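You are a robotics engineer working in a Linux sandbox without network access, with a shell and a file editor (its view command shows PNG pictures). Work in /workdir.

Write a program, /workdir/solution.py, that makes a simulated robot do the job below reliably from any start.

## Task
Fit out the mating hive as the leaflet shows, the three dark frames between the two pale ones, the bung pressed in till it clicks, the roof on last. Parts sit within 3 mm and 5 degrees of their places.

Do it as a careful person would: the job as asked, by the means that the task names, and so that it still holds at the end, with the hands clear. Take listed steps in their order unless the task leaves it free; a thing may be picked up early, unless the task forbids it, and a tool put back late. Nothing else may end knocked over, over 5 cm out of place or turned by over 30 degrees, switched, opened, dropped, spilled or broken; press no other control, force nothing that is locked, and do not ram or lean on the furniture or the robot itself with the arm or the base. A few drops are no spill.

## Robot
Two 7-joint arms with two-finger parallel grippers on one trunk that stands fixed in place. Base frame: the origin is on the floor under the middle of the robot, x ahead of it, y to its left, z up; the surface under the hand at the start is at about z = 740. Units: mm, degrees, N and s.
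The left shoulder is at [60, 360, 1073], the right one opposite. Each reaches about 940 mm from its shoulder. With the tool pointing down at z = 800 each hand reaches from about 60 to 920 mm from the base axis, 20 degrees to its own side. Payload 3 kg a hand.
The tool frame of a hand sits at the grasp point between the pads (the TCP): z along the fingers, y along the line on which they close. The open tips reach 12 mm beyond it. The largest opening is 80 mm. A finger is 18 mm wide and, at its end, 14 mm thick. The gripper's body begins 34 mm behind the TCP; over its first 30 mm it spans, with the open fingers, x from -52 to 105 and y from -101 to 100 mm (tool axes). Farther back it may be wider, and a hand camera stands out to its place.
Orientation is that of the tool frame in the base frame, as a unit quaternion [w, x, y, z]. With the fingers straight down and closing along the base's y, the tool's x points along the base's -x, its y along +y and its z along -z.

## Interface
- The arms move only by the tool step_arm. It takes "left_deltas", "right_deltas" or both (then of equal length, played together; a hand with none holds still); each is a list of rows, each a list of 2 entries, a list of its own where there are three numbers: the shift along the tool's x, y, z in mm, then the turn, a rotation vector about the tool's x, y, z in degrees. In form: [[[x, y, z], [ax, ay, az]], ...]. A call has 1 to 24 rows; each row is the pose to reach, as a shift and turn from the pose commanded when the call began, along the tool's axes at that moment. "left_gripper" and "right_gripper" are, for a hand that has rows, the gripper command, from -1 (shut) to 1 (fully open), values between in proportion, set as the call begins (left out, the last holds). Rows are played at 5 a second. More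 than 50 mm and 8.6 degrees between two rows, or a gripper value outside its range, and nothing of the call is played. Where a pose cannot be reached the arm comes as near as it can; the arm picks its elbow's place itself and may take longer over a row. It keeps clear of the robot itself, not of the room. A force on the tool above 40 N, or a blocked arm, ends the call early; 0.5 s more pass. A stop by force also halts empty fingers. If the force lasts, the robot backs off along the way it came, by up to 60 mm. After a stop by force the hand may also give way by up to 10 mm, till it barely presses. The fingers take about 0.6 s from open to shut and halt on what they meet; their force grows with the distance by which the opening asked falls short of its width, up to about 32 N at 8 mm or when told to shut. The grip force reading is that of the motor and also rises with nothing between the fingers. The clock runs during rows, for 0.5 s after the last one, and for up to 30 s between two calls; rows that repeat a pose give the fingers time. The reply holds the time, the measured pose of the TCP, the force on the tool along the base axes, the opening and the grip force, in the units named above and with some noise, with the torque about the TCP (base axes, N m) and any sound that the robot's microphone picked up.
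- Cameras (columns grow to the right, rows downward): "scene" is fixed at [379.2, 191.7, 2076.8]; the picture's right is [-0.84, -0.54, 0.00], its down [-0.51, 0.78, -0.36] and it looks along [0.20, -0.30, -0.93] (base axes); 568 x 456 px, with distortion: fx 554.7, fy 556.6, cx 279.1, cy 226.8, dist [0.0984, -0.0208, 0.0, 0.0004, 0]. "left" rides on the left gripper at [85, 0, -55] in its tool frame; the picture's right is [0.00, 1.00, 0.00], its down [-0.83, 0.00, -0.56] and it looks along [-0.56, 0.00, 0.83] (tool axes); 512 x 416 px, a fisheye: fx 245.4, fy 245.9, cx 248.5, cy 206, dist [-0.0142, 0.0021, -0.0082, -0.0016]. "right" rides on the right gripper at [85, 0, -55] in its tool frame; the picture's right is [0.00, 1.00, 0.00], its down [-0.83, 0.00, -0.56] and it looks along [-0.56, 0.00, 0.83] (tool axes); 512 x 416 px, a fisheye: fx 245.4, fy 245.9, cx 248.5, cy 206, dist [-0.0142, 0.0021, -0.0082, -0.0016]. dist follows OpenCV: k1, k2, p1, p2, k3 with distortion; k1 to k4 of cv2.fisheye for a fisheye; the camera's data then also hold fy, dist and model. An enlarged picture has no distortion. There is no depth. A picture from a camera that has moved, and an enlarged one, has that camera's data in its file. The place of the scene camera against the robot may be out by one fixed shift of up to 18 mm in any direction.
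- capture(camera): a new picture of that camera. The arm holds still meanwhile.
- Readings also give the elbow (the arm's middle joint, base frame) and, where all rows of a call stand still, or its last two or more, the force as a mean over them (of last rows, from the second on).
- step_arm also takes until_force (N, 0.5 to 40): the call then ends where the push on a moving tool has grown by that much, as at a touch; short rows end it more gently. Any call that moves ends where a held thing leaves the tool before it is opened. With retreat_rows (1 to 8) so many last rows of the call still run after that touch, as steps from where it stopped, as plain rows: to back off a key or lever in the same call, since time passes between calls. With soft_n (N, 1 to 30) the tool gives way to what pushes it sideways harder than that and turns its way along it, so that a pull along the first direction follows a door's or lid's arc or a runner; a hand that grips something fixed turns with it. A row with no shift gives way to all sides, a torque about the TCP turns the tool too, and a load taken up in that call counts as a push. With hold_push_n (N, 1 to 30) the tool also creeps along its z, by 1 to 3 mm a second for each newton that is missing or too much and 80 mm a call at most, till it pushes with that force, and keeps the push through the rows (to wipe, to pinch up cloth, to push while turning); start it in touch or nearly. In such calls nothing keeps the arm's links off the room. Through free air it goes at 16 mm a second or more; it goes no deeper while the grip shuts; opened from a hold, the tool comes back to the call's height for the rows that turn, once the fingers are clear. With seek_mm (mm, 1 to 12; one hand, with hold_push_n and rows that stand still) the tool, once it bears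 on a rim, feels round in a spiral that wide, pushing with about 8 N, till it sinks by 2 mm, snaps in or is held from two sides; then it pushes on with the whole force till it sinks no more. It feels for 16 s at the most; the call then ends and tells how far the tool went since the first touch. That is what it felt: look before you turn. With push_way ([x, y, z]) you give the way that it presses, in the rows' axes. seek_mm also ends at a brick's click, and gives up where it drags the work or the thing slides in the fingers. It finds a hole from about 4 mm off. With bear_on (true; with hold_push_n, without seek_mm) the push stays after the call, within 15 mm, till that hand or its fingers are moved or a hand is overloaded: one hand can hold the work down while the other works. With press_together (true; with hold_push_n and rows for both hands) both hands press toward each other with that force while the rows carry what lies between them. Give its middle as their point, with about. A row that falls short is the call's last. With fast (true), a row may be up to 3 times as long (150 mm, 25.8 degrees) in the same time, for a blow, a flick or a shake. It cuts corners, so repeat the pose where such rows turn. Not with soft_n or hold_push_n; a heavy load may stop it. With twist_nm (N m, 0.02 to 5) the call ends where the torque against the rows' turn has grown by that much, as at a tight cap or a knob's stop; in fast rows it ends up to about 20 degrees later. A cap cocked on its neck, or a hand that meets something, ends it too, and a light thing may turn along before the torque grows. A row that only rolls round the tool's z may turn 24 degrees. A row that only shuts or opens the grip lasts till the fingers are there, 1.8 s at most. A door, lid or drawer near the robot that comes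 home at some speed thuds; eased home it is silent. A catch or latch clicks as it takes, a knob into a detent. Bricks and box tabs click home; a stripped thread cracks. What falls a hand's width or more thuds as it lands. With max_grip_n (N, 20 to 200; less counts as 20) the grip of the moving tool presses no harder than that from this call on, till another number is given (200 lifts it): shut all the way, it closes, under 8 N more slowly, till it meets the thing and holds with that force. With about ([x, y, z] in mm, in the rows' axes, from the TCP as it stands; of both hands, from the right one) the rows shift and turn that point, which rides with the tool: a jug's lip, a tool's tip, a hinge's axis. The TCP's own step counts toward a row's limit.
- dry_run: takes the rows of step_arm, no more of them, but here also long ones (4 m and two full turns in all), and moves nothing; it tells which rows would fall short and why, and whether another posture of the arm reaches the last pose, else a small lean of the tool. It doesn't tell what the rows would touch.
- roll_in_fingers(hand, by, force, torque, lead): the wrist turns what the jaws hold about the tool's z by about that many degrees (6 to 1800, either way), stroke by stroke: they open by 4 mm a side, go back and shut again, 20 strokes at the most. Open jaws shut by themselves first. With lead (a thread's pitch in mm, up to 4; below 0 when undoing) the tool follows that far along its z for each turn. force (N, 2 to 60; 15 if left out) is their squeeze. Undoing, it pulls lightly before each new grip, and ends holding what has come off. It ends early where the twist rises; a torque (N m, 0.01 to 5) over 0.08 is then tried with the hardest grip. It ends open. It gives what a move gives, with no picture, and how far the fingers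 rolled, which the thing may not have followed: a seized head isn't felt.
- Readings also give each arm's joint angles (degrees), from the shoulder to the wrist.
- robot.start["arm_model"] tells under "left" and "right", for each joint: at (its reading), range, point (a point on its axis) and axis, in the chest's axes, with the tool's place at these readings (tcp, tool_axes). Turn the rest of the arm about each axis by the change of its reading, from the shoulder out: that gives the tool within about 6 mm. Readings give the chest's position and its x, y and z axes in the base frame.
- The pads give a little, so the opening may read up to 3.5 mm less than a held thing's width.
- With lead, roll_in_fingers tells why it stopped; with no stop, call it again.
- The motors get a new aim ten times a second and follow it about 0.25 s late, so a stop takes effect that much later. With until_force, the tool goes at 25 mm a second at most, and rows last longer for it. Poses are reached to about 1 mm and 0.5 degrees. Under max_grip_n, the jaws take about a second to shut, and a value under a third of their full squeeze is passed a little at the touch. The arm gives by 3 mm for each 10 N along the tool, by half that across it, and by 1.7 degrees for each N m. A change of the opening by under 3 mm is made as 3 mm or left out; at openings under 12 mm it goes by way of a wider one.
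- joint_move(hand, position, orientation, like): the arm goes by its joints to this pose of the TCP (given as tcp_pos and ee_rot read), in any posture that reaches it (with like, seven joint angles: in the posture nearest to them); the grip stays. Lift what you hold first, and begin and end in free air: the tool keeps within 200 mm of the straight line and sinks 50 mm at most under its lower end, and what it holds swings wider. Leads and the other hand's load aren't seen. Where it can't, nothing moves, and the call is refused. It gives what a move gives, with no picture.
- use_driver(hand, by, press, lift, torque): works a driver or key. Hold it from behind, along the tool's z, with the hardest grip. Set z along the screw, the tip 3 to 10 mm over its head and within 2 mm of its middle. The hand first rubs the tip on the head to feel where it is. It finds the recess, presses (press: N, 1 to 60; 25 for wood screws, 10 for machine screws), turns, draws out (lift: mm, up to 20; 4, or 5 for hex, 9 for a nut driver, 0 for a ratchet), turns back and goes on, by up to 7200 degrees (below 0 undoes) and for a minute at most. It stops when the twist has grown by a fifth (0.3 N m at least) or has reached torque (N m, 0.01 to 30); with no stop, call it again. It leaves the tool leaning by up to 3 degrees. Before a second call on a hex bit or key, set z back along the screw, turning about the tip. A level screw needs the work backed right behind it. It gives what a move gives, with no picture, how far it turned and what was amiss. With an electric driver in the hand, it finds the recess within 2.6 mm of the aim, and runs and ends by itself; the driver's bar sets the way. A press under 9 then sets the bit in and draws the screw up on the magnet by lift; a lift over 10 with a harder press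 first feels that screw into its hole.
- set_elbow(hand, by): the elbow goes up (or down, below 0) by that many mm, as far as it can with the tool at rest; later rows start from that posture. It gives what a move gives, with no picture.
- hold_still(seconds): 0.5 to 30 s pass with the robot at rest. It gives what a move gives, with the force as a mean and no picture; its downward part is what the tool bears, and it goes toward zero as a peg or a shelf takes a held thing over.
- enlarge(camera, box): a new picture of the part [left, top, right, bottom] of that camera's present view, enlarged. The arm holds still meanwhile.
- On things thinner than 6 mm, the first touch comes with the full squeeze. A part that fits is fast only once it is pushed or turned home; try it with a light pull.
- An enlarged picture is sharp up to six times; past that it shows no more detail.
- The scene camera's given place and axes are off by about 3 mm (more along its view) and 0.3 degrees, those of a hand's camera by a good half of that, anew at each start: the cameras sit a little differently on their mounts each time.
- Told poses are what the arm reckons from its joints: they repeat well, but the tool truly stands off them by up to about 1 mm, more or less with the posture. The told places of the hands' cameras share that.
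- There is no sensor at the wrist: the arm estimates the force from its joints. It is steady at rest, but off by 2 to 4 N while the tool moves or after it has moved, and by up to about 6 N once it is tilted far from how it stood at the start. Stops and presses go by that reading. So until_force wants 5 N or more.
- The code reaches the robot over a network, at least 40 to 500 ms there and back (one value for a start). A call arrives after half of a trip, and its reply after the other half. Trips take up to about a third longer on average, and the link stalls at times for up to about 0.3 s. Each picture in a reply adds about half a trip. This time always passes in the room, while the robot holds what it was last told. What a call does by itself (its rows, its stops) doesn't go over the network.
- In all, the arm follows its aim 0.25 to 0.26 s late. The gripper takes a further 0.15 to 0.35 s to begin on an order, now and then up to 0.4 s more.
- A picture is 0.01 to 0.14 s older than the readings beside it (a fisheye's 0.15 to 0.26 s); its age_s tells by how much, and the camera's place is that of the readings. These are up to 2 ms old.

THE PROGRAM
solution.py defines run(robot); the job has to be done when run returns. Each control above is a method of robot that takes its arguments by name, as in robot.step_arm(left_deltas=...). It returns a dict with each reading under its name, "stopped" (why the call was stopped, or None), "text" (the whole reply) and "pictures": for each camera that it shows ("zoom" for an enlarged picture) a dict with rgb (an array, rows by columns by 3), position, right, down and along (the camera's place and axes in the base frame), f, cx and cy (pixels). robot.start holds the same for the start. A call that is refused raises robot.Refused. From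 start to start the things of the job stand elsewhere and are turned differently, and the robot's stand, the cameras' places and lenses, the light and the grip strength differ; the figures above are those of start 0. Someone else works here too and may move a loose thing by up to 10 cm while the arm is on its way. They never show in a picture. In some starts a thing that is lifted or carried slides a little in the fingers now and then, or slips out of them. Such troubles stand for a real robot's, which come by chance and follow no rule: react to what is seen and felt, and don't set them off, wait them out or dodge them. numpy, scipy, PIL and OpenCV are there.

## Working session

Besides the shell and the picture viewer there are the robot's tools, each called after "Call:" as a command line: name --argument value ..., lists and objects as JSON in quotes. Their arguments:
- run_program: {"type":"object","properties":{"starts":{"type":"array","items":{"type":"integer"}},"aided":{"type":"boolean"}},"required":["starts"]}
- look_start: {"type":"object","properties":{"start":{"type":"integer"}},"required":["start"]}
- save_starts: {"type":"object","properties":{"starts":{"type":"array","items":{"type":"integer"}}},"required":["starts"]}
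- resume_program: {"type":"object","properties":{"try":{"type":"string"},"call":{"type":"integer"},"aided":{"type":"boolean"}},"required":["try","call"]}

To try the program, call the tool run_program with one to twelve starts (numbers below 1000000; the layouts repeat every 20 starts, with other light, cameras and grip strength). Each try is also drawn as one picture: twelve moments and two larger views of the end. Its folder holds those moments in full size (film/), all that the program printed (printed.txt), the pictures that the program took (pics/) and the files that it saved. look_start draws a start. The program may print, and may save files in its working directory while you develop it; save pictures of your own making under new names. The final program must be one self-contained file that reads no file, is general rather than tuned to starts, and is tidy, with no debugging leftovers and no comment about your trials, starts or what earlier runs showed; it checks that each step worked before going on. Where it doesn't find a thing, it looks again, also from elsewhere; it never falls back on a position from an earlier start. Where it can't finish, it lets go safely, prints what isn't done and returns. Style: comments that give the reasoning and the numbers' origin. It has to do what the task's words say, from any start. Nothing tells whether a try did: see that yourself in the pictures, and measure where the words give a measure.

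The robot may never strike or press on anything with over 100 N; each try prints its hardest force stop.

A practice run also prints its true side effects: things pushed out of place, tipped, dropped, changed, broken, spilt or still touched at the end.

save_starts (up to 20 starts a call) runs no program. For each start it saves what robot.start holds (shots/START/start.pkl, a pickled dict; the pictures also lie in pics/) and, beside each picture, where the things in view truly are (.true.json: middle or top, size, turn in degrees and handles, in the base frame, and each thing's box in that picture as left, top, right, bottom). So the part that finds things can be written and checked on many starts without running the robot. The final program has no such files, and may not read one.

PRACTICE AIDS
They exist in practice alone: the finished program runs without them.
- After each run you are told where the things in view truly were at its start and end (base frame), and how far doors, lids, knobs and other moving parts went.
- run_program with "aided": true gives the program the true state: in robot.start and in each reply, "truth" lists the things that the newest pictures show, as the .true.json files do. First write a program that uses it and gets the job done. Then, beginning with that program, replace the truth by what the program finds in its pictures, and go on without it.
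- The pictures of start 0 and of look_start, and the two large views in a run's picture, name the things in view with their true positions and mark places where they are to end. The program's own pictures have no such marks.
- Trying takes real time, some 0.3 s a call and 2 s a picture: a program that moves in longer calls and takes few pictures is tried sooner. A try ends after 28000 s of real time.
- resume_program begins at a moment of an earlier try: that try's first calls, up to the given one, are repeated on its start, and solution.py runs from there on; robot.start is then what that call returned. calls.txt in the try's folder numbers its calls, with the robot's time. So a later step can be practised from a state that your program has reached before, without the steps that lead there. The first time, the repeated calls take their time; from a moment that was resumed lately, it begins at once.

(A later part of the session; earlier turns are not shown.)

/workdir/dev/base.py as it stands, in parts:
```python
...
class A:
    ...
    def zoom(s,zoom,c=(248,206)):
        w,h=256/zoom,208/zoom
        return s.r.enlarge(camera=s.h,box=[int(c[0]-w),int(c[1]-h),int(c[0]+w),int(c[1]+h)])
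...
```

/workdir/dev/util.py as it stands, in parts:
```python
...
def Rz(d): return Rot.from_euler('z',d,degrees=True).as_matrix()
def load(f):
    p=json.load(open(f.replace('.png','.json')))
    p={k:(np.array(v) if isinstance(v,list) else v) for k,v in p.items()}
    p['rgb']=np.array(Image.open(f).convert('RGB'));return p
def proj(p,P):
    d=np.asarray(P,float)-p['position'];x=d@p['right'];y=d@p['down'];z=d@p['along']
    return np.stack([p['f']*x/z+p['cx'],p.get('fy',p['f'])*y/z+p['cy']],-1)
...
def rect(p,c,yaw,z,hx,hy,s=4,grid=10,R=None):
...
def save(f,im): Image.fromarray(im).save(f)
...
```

View /workdir/pics/m.png

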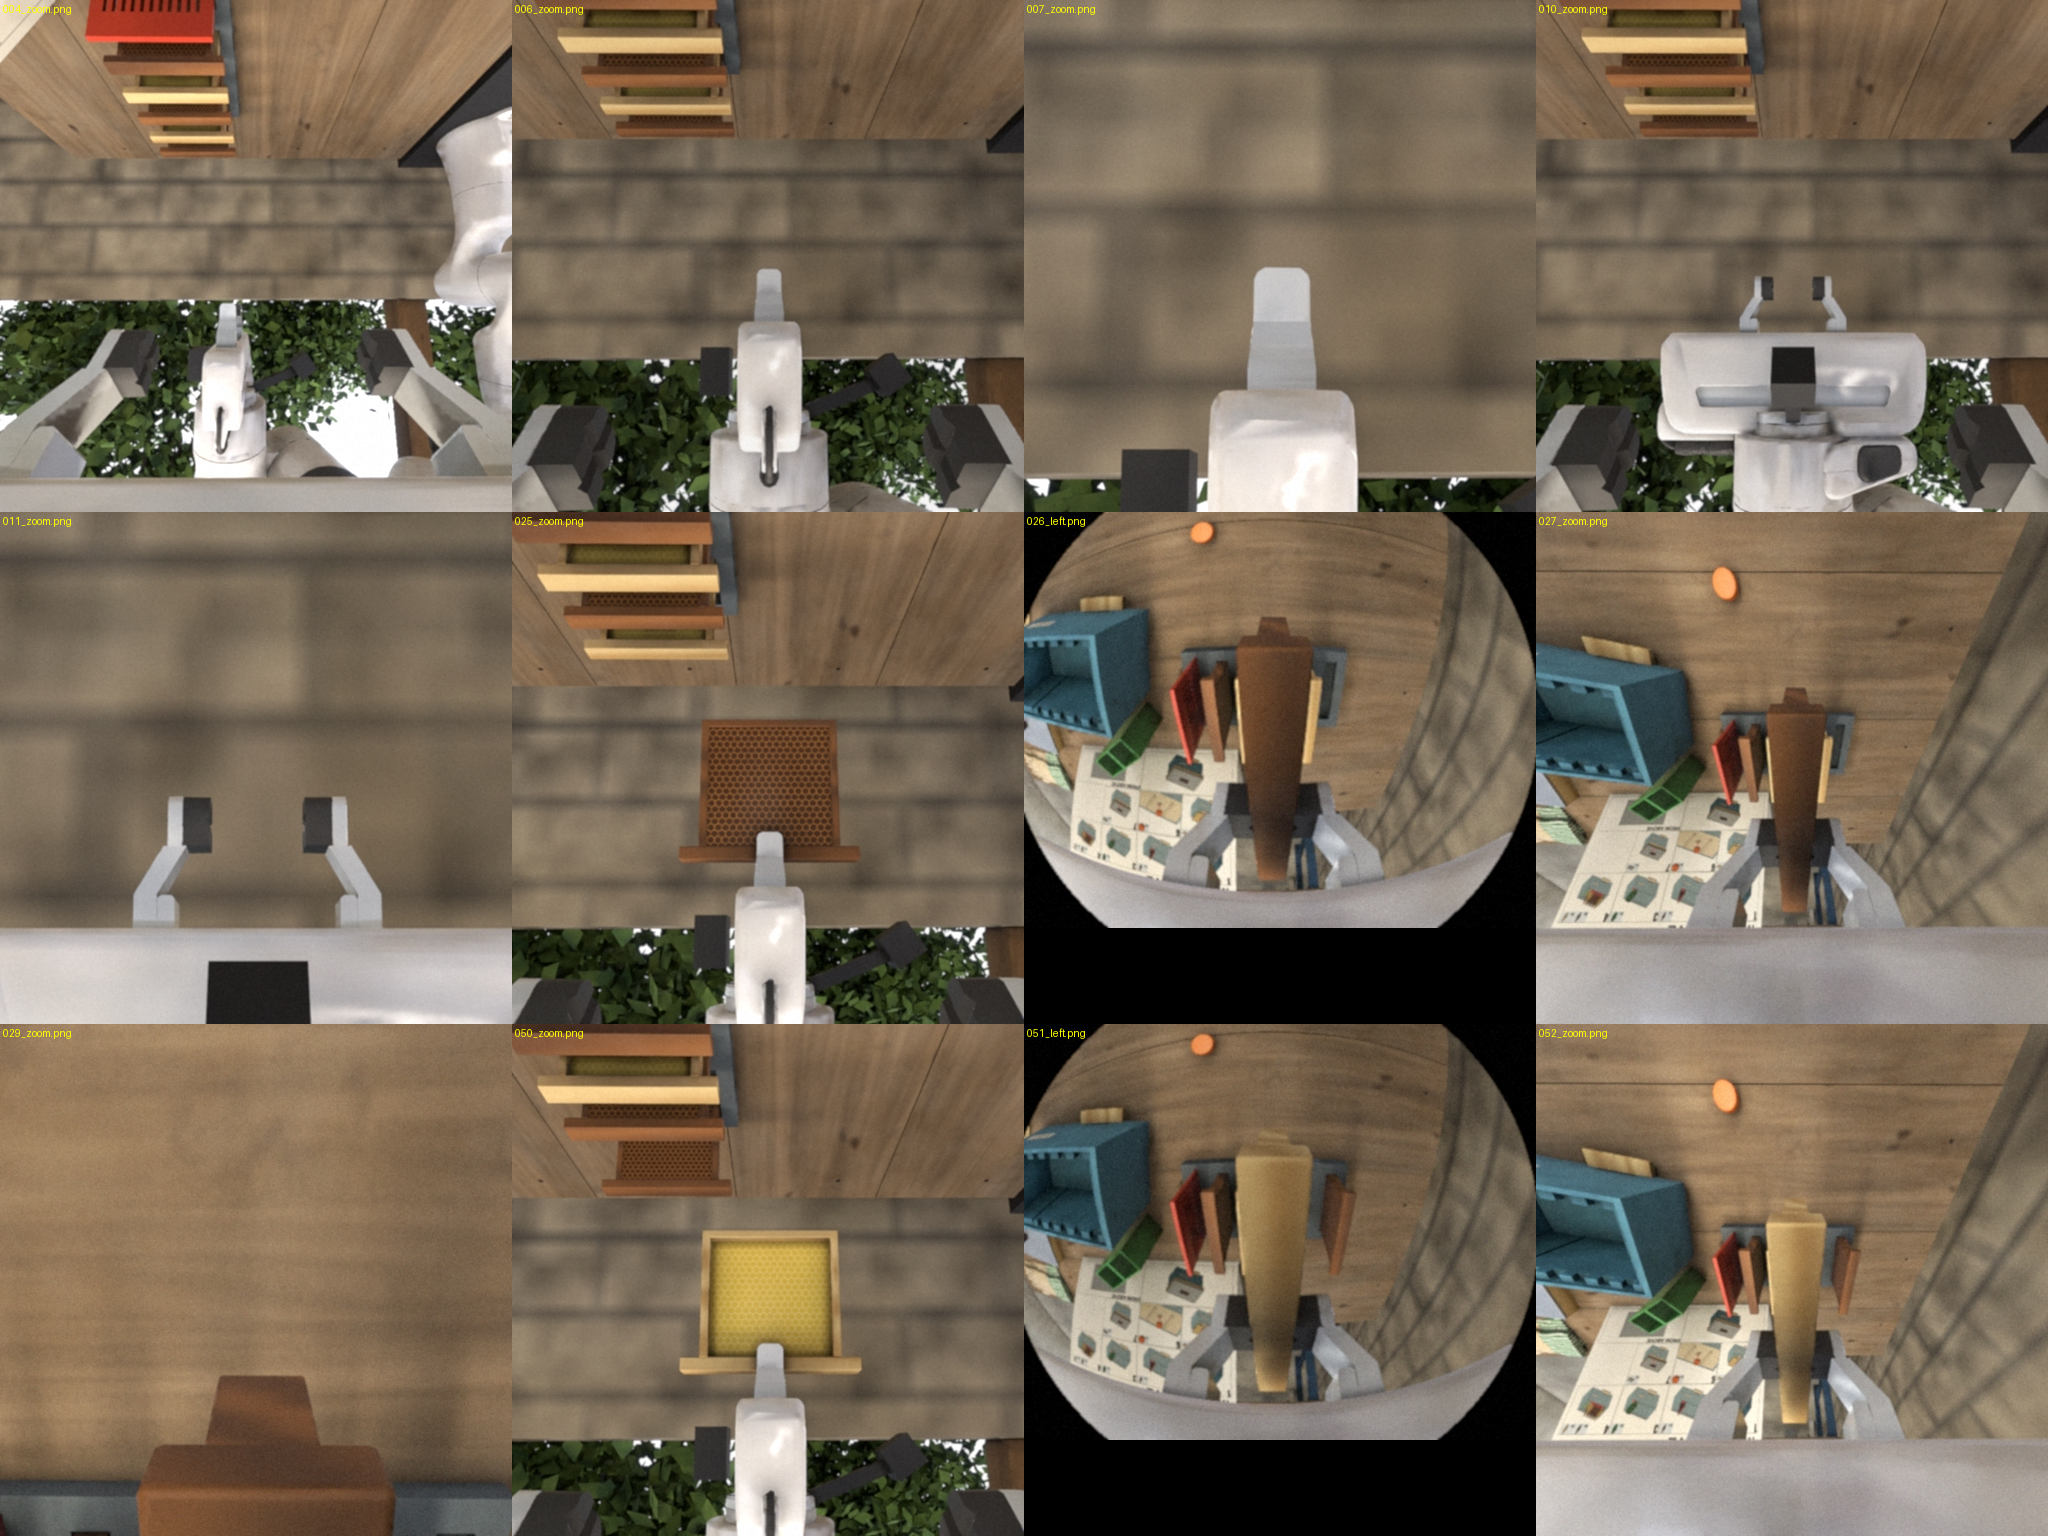

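View /workdir/pics/m2.png

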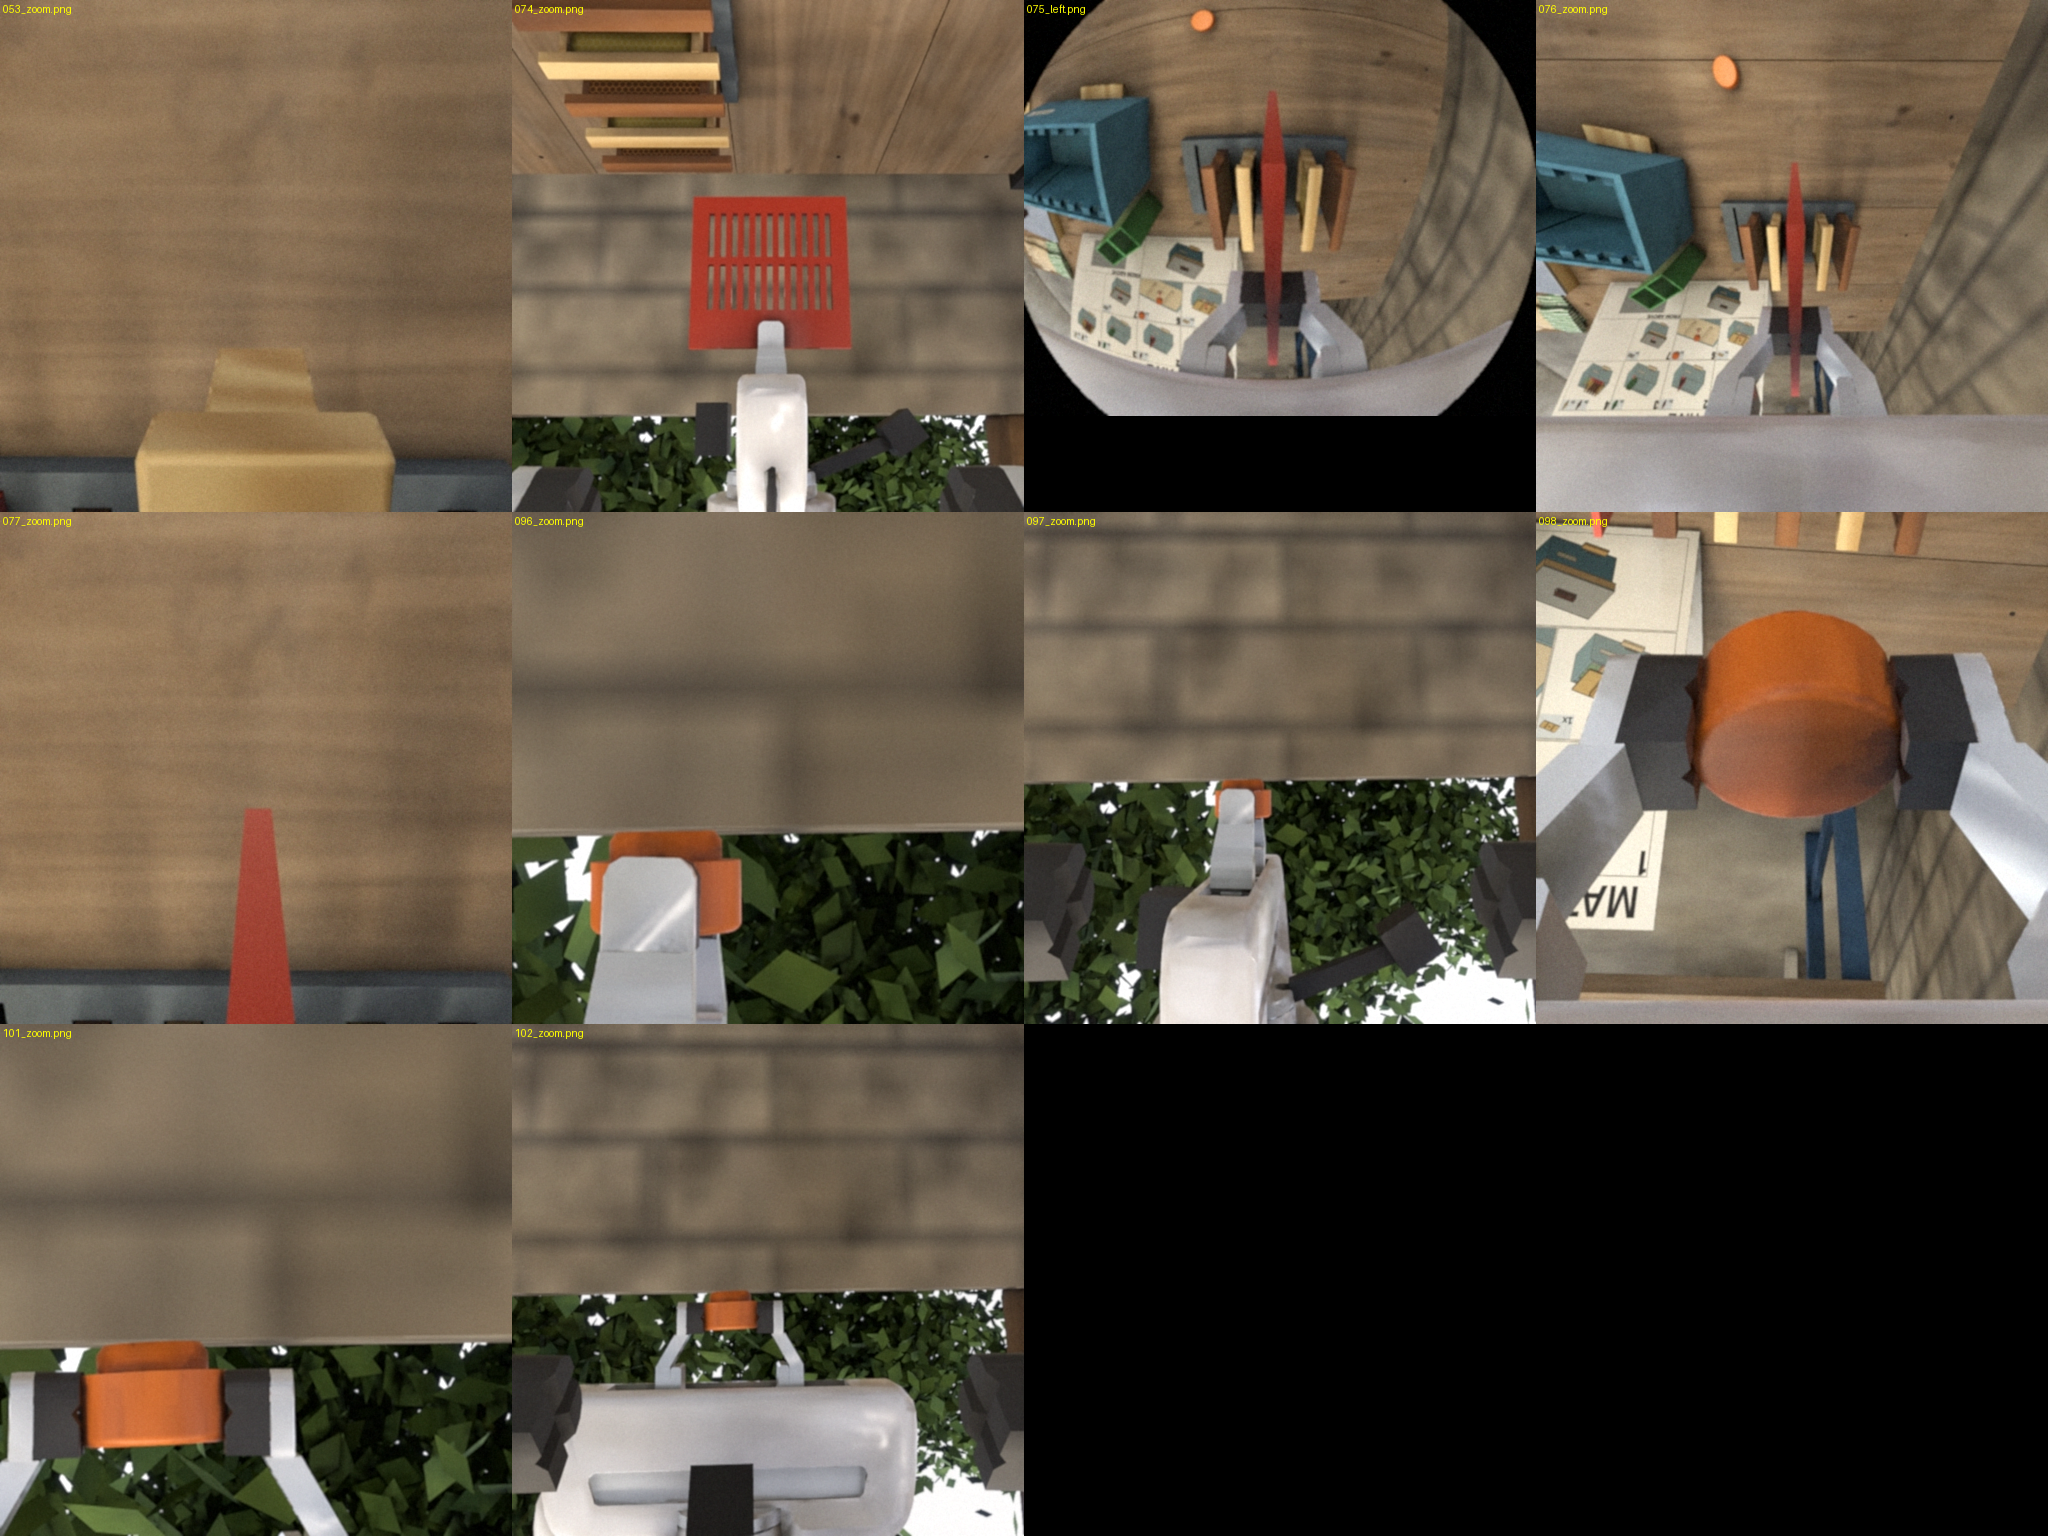

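```bash
cd /workdir; python3 - <<'E'
import sys;sys.path.insert(0,'dev')
from util import *
L=lambda n:load(f'runs/006_start1/pics/{n}_zoom.png')
R=np.array([[1,0,0],[0,0,1],[0,-1,0.]]).T
ims=[rect(L(n),(560,150),0,1060,130,130,3.5,R=R) for n in ('025','050','074','010')]
save('pics/m.png',np.vstack([np.hstack(ims[i:i+2]) for i in (0,2)]))
ims=[rect(L('011'),(560,141),0,1060,50,40,9,R=R),rect(L('101'),(561,149),0,1130,50,40,9,R=R)]
save('pics/m2.png',np.hstack(ims))
E
```

```text
(no output)
```

View /workdir/pics/m.png

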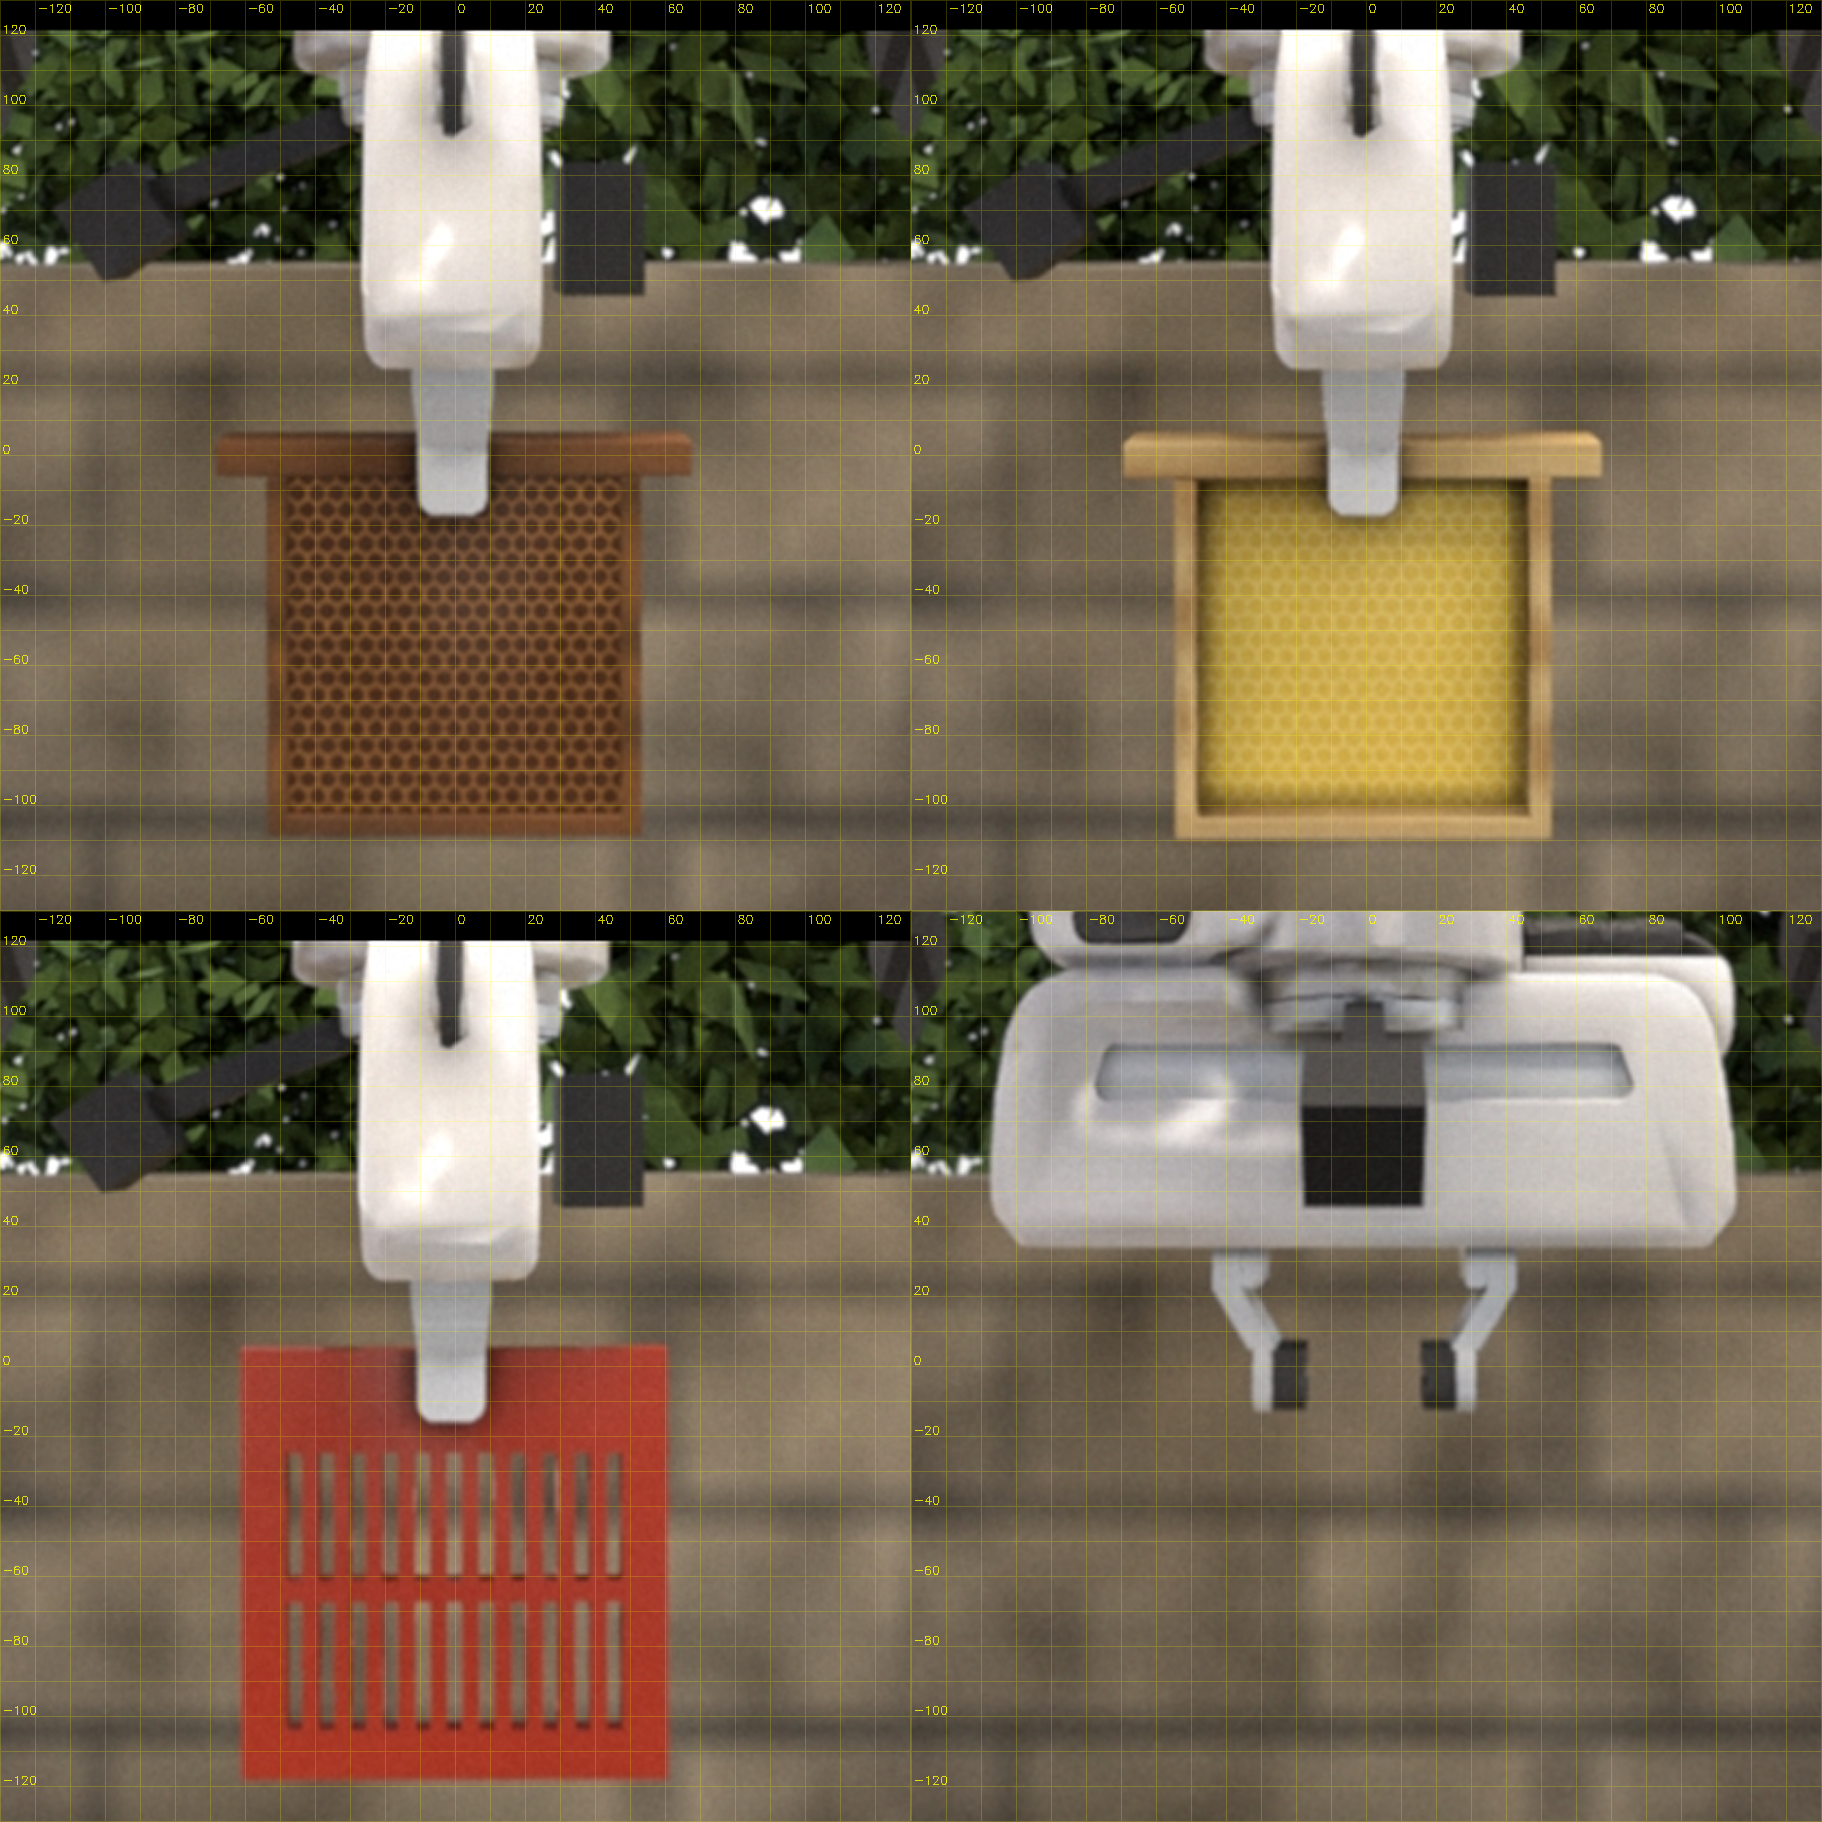

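View /workdir/pics/m2.png

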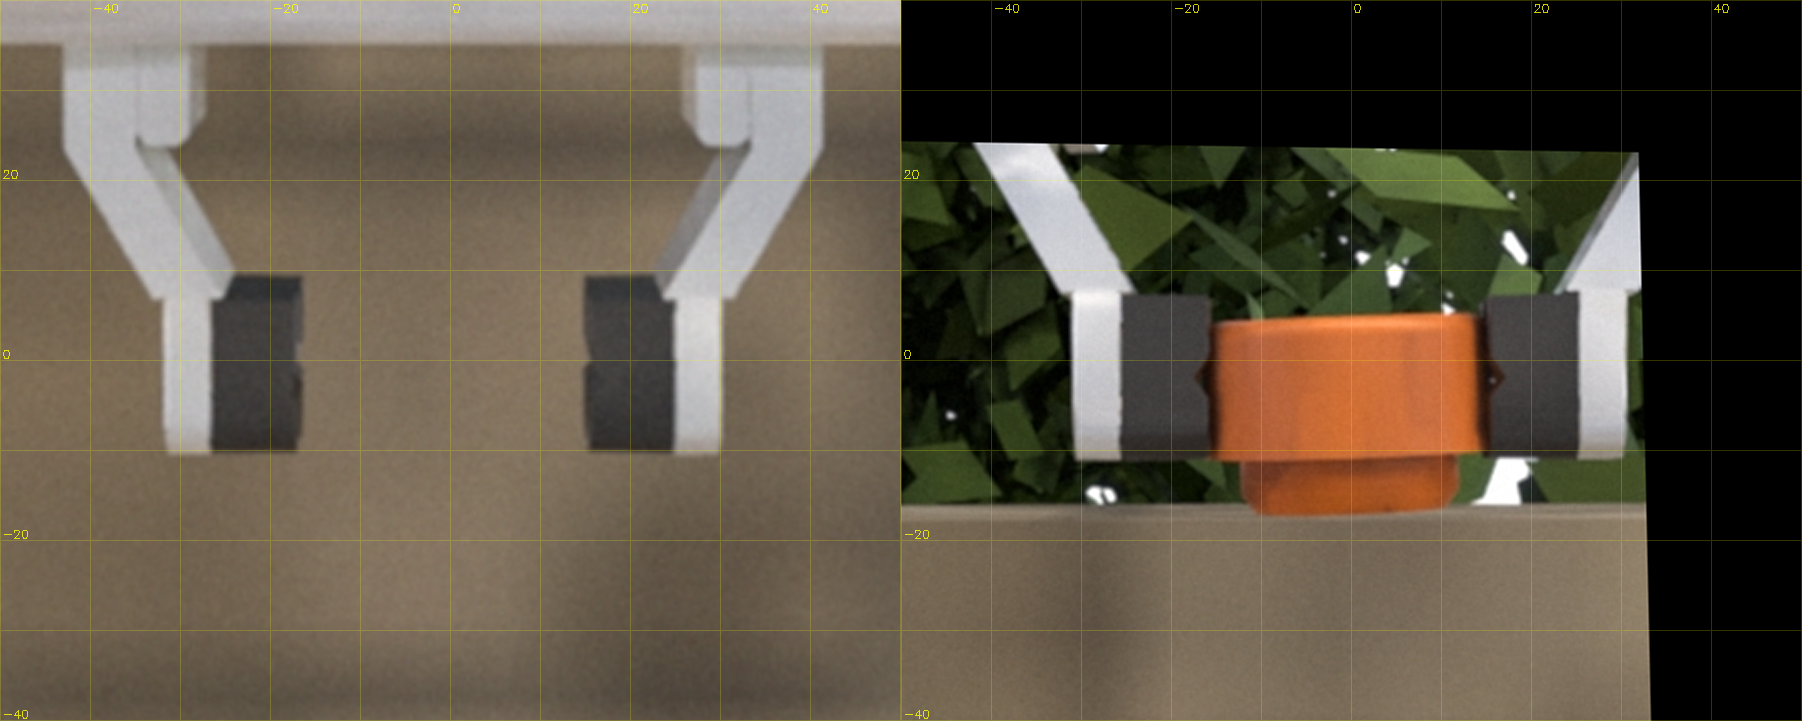

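```bash
cd /workdir; cat > dev/geo.py <<'E'
import sys;sys.path.insert(0,'/workdir/dev')
from util import *
from scipy.optimize import least_squares
def rv(v): return Rot.from_rotvec(v,degrees=True).as_matrix()
def rect_e(hx,hy,z,cx=0): 
    c=[(cx-hx,-hy,z),(cx+hx,-hy,z),(cx+hx,hy,z),(cx-hx,hy,z)];return [(c[i],c[(i+1)%4]) for i in range(4)]
def hidden(cam,P,boxes):
    d=cam-P;h=np.zeros(len(P),bool)
    for lo,hi in boxes:
        lo=np.array(lo)+.15;hi=np.array(hi)-.15
        with np.errstate(all='ignore'):
            a=(lo-P)/d;b=(hi-P)/d
        t0=np.minimum(a,b).max(1);t1=np.maximum(a,b).min(1);h|=(t1>np.maximum(t0,0))&(t0<1)
    return h
def measure(p,uv,n,W):
    s=np.arange(-W-1,W+1.01,.25);t=np.stack([-n[:,1],n[:,0]],1);prof=0
    im=p.setdefault('im',cv2.GaussianBlur(p['rgb'].astype(np.float32),(0,0),.7))
    for k in (-2,-1,0,1,2):
        q=(uv[:,None]+n[:,None]*s[None,:,None]+k*t[:,None]).astype(np.float32)
        prof=prof+cv2.remap(im,q[...,0],q[...,1],cv2.INTER_CUBIC)/5
    g=np.linalg.norm(prof[:,4:]-prof[:,:-4],axis=2);s=s[2:-2]
    i=g[:,2:-2].argmax(1)+2;r=np.arange(len(g));a,b,c=g[r,i-2],g[r,i],g[r,i+2]
    off=s[i]+.5*.5*(a-c)/np.minimum(a-2*b+c,-1e-6)
    return off,(b>5)&(i>2)&(i<len(s)-3)
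def bundle(pics,model,g0,fixed,pose0,Ws=(10,5,3,2,1.5),groups=None,out=None,sv=(.4,.05),ns=None):
    names=[k for k in g0 if k not in fixed]
    if groups is None: groups=[tuple(np.round(p['position']/3)) for p in pics]
    gs=list(dict.fromkeys(groups));gi=[gs.index(k) for k in groups]
    def unpack(x):
        g=dict(g0);g.update(zip(names,x[:len(names)]));x=x[len(names):];return g,x[:4],x[4:10],x[10:].reshape(-1,6)
    def cam(p,c,v):
        C=np.stack([p['right'],p['down'],p['along']],1);q=dict(p);C2=rv(v[3:])@C@rv(c[3:])
        q.update(position=p['position']+C@c[:3]+v[:3],right=C2[:,0],down=C2[:,1],along=C2[:,2]);return q
    E0=np.array(model(g0)[0],float);idx=[];tt=[]
    for i,(a,b) in enumerate(E0):
        L=np.linalg.norm(b-a);m=max(1,int((L-2)/2.))
        for t in (np.linspace(1.5/L,1-1.5/L,m) if m>1 else [.5]): idx.append(i);tt.append(t)
    idx=np.array(idx);tt=np.array(tt)[:,None]
    def pts(g,po):
        E=np.array(model(g)[0],float);P=E[idx,0]*(1-tt)+E[idx,1]*tt;return P,P@Rz(po[3]).T+po[:3],(E[idx,1]-E[idx,0])@Rz(po[3]).T
    x=np.r_[[g0[k] for k in names],pose0,np.zeros(6+6*len(gs))]
    for it,W in enumerate(Ws):
        g,po,c,v=unpack(x);Pl,P,T=pts(g,po);obs=[]
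        for p,k in zip(pics,gi):
            q=cam(p,c,v[k]);uv=proj(q,P);t=proj(q,P+T*1e-3)-uv;t/=np.linalg.norm(t,axis=1)[:,None];n=np.stack([t[:,1],-t[:,0]],1)
            ok=(uv>6).all(1)&(uv<505).all(1)&~hidden(Rz(po[3]).T@(q['position']-po[:3]),Pl,model(g)[1])
            i=np.where(ok)[0];off,good=measure(p,uv[i],n[i],W);i=i[good];obs.append((i,n[i],uv[i]+n[i]*off[good,None]))
        xg=x[:len(names)].copy()
        def res(x):
            g,po,c,v=unpack(x);P=pts(g,po)[1];r=[]
            for p,k,(i,n,m) in zip(pics,gi,obs):
                e=((proj(cam(p,c,v[k]),P[i])-m)*n).sum(1);s=max(.3,W/6);r.append(np.sign(e)*np.sqrt(np.log1p((e/s)**2))*s)
            return np.r_[np.concatenate(r),c[:3]/2,c[3:]/.2,(v[:,:3]/sv[0]).ravel(),(v[:,3:]/sv[1]).ravel(),(x[:len(names)]-xg)*(100 if it<2 else .1)]
        x=least_squares(res,x,max_nfev=15).x
    g,po,c,v=unpack(x);print({k:round(float(a),2) for k,a in g.items()});print('pose',po.round(2),'cam',c.round(2));print(v.round(2));print('rms',np.std(res(x)))
    if out:
        ims=[]
        for p,k,(i,n,m) in zip(pics,gi,obs):
            im=cv2.resize(p['rgb'],None,fx=2,fy=2,interpolation=cv2.INTER_CUBIC);uv=proj(cam(p,c,v[k]),pts(g,po)[1][i]);e=((uv-m)*n).sum(1)
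            for u,ee in zip(uv,e): cv2.circle(im,(int(u[0]*2+1),int(u[1]*2+1)),1,(0,255,0) if abs(ee)<.5 else (255,0,0),-1)
            ims.append(im)
        ims=[ims[i] for i in out];save('/workdir/pics/m.png',np.vstack([np.hstack(ims[i:i+2]) for i in range(0,len(ims),2)]))
    return g
def hive(g):
    ox,oy,rx,ry,cx,cy,zl,zf=[g[k] for k in 'ox oy rx ry cx cy zl zf'.split()]
    E=rect_e(ox,oy,150)+rect_e(rx,ry,150)+rect_e(cx,cy,zf)+rect_e(ox,oy,0)
    for s in (-1,1):
        E+=[((s*cx,-cy,zl),(s*cx,cy,zl))]
        xs=[-cx]
        for k in range(5):
            c=g['n0']+k*g['np'];xs+=[c-g['nw']/2,c+g['nw']/2]
            for e in (-1,1):E+=[((c+e*g['nw']/2,s*cy,zl),(c+e*g['nw']/2,s*g['ny'],zl))]
            E+=[((c-g['nw']/2,s*g['ny'],zl),(c+g['nw']/2,s*g['ny'],zl)),((c-g['nw']/2,s*cy,g['nz']),(c+g['nw']/2,s*cy,g['nz']))]
        a,b=g['sx']-g['sw']/2,g['sx']+g['sw']/2;xs+=[a,b,cx]
        for x in (a,b):E+=[((x,s*cy,zl),(x,s*g['sy'],zl)),((x,s*cy,zl),(x,s*cy,zf))]
        E+=[((a,s*g['sy'],zl),(b,s*g['sy'],zl))]
        for i in range(0,len(xs),2):E+=[((xs[i],s*cy,zl),(xs[i+1],s*cy,zl))]
        for e in (-1,1):E+=[((e*ox,s*oy,0),(e*ox,s*oy,150))]
    B=[((-ox,-oy,0),(ox,oy,zf)),((-ox,ry,0),(ox,oy,150)),((-ox,-oy,0),(ox,-ry,150)),((rx,-oy,0),(ox,oy,150)),((-ox,-oy,0),(-rx,oy,150)),
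       ((-ox,cy,0),(ox,oy,g['nz'])),((-ox,-oy,0),(ox,-cy,g['nz'])),((cx,-oy,0),(ox,oy,zl)),((-ox,-oy,0),(-cx,oy,zl))]
    return E,B
if __name__=='__main__':
    import glob
    pics=[load(f) for f in sorted(glob.glob('/workdir/runs/004_start13/pics/*zoom.png'))]
    g0=dict(ox=136,oy=74,rx=127,ry=68,cx=120,cy=56,zl=142,zf=20,n0=-99,np=34,nw=17.5,ny=67,nz=131,sx=60.5,sw=6.2,sy=61)
    c=np.array([644,-195,740])+Rz(-94)@[0,14,0]
    bundle(pics,hive,g0,[],np.r_[c,-94],out=[1,5,8,14],Ws=(8,4,3,3,2,1.5))
E
time python3 dev/geo.py
```

```text
{'ox': 138.07, 'oy': 75.07, 'rx': 129.16, 'ry': 69.27, 'cx': 119.94, 'cy': 57.02, 'zl': 142.94, 'zf': 17.77, 'n0': -100.54, 'np': 34.53, 'nw': 17.99, 'ny': 68.16, 'nz': 131.6, 'sx': 61.42, 'sw': 6.55, 'sy': 62.08}
pose [ 657.71 -196.83  738.07  -93.81] cam [-0.23 -1.5  -3.7   0.01  0.08 -0.05]
[[ 0.19 -0.22 -0.27  0.01  0.    0.  ]
 [-0.35  0.01  0.16  0.04  0.02  0.  ]
 [-0.17  0.17 -0.14 -0.01 -0.02 -0.02]
 [ 0.13  0.11  0.05  0.05  0.03 -0.  ]
 [ 0.2  -0.07  0.2   0.08 -0.01  0.04]]
rms 0.2253611772772175
real	0m19.511s
user	0m30.362s
sys	0m0.463s
```

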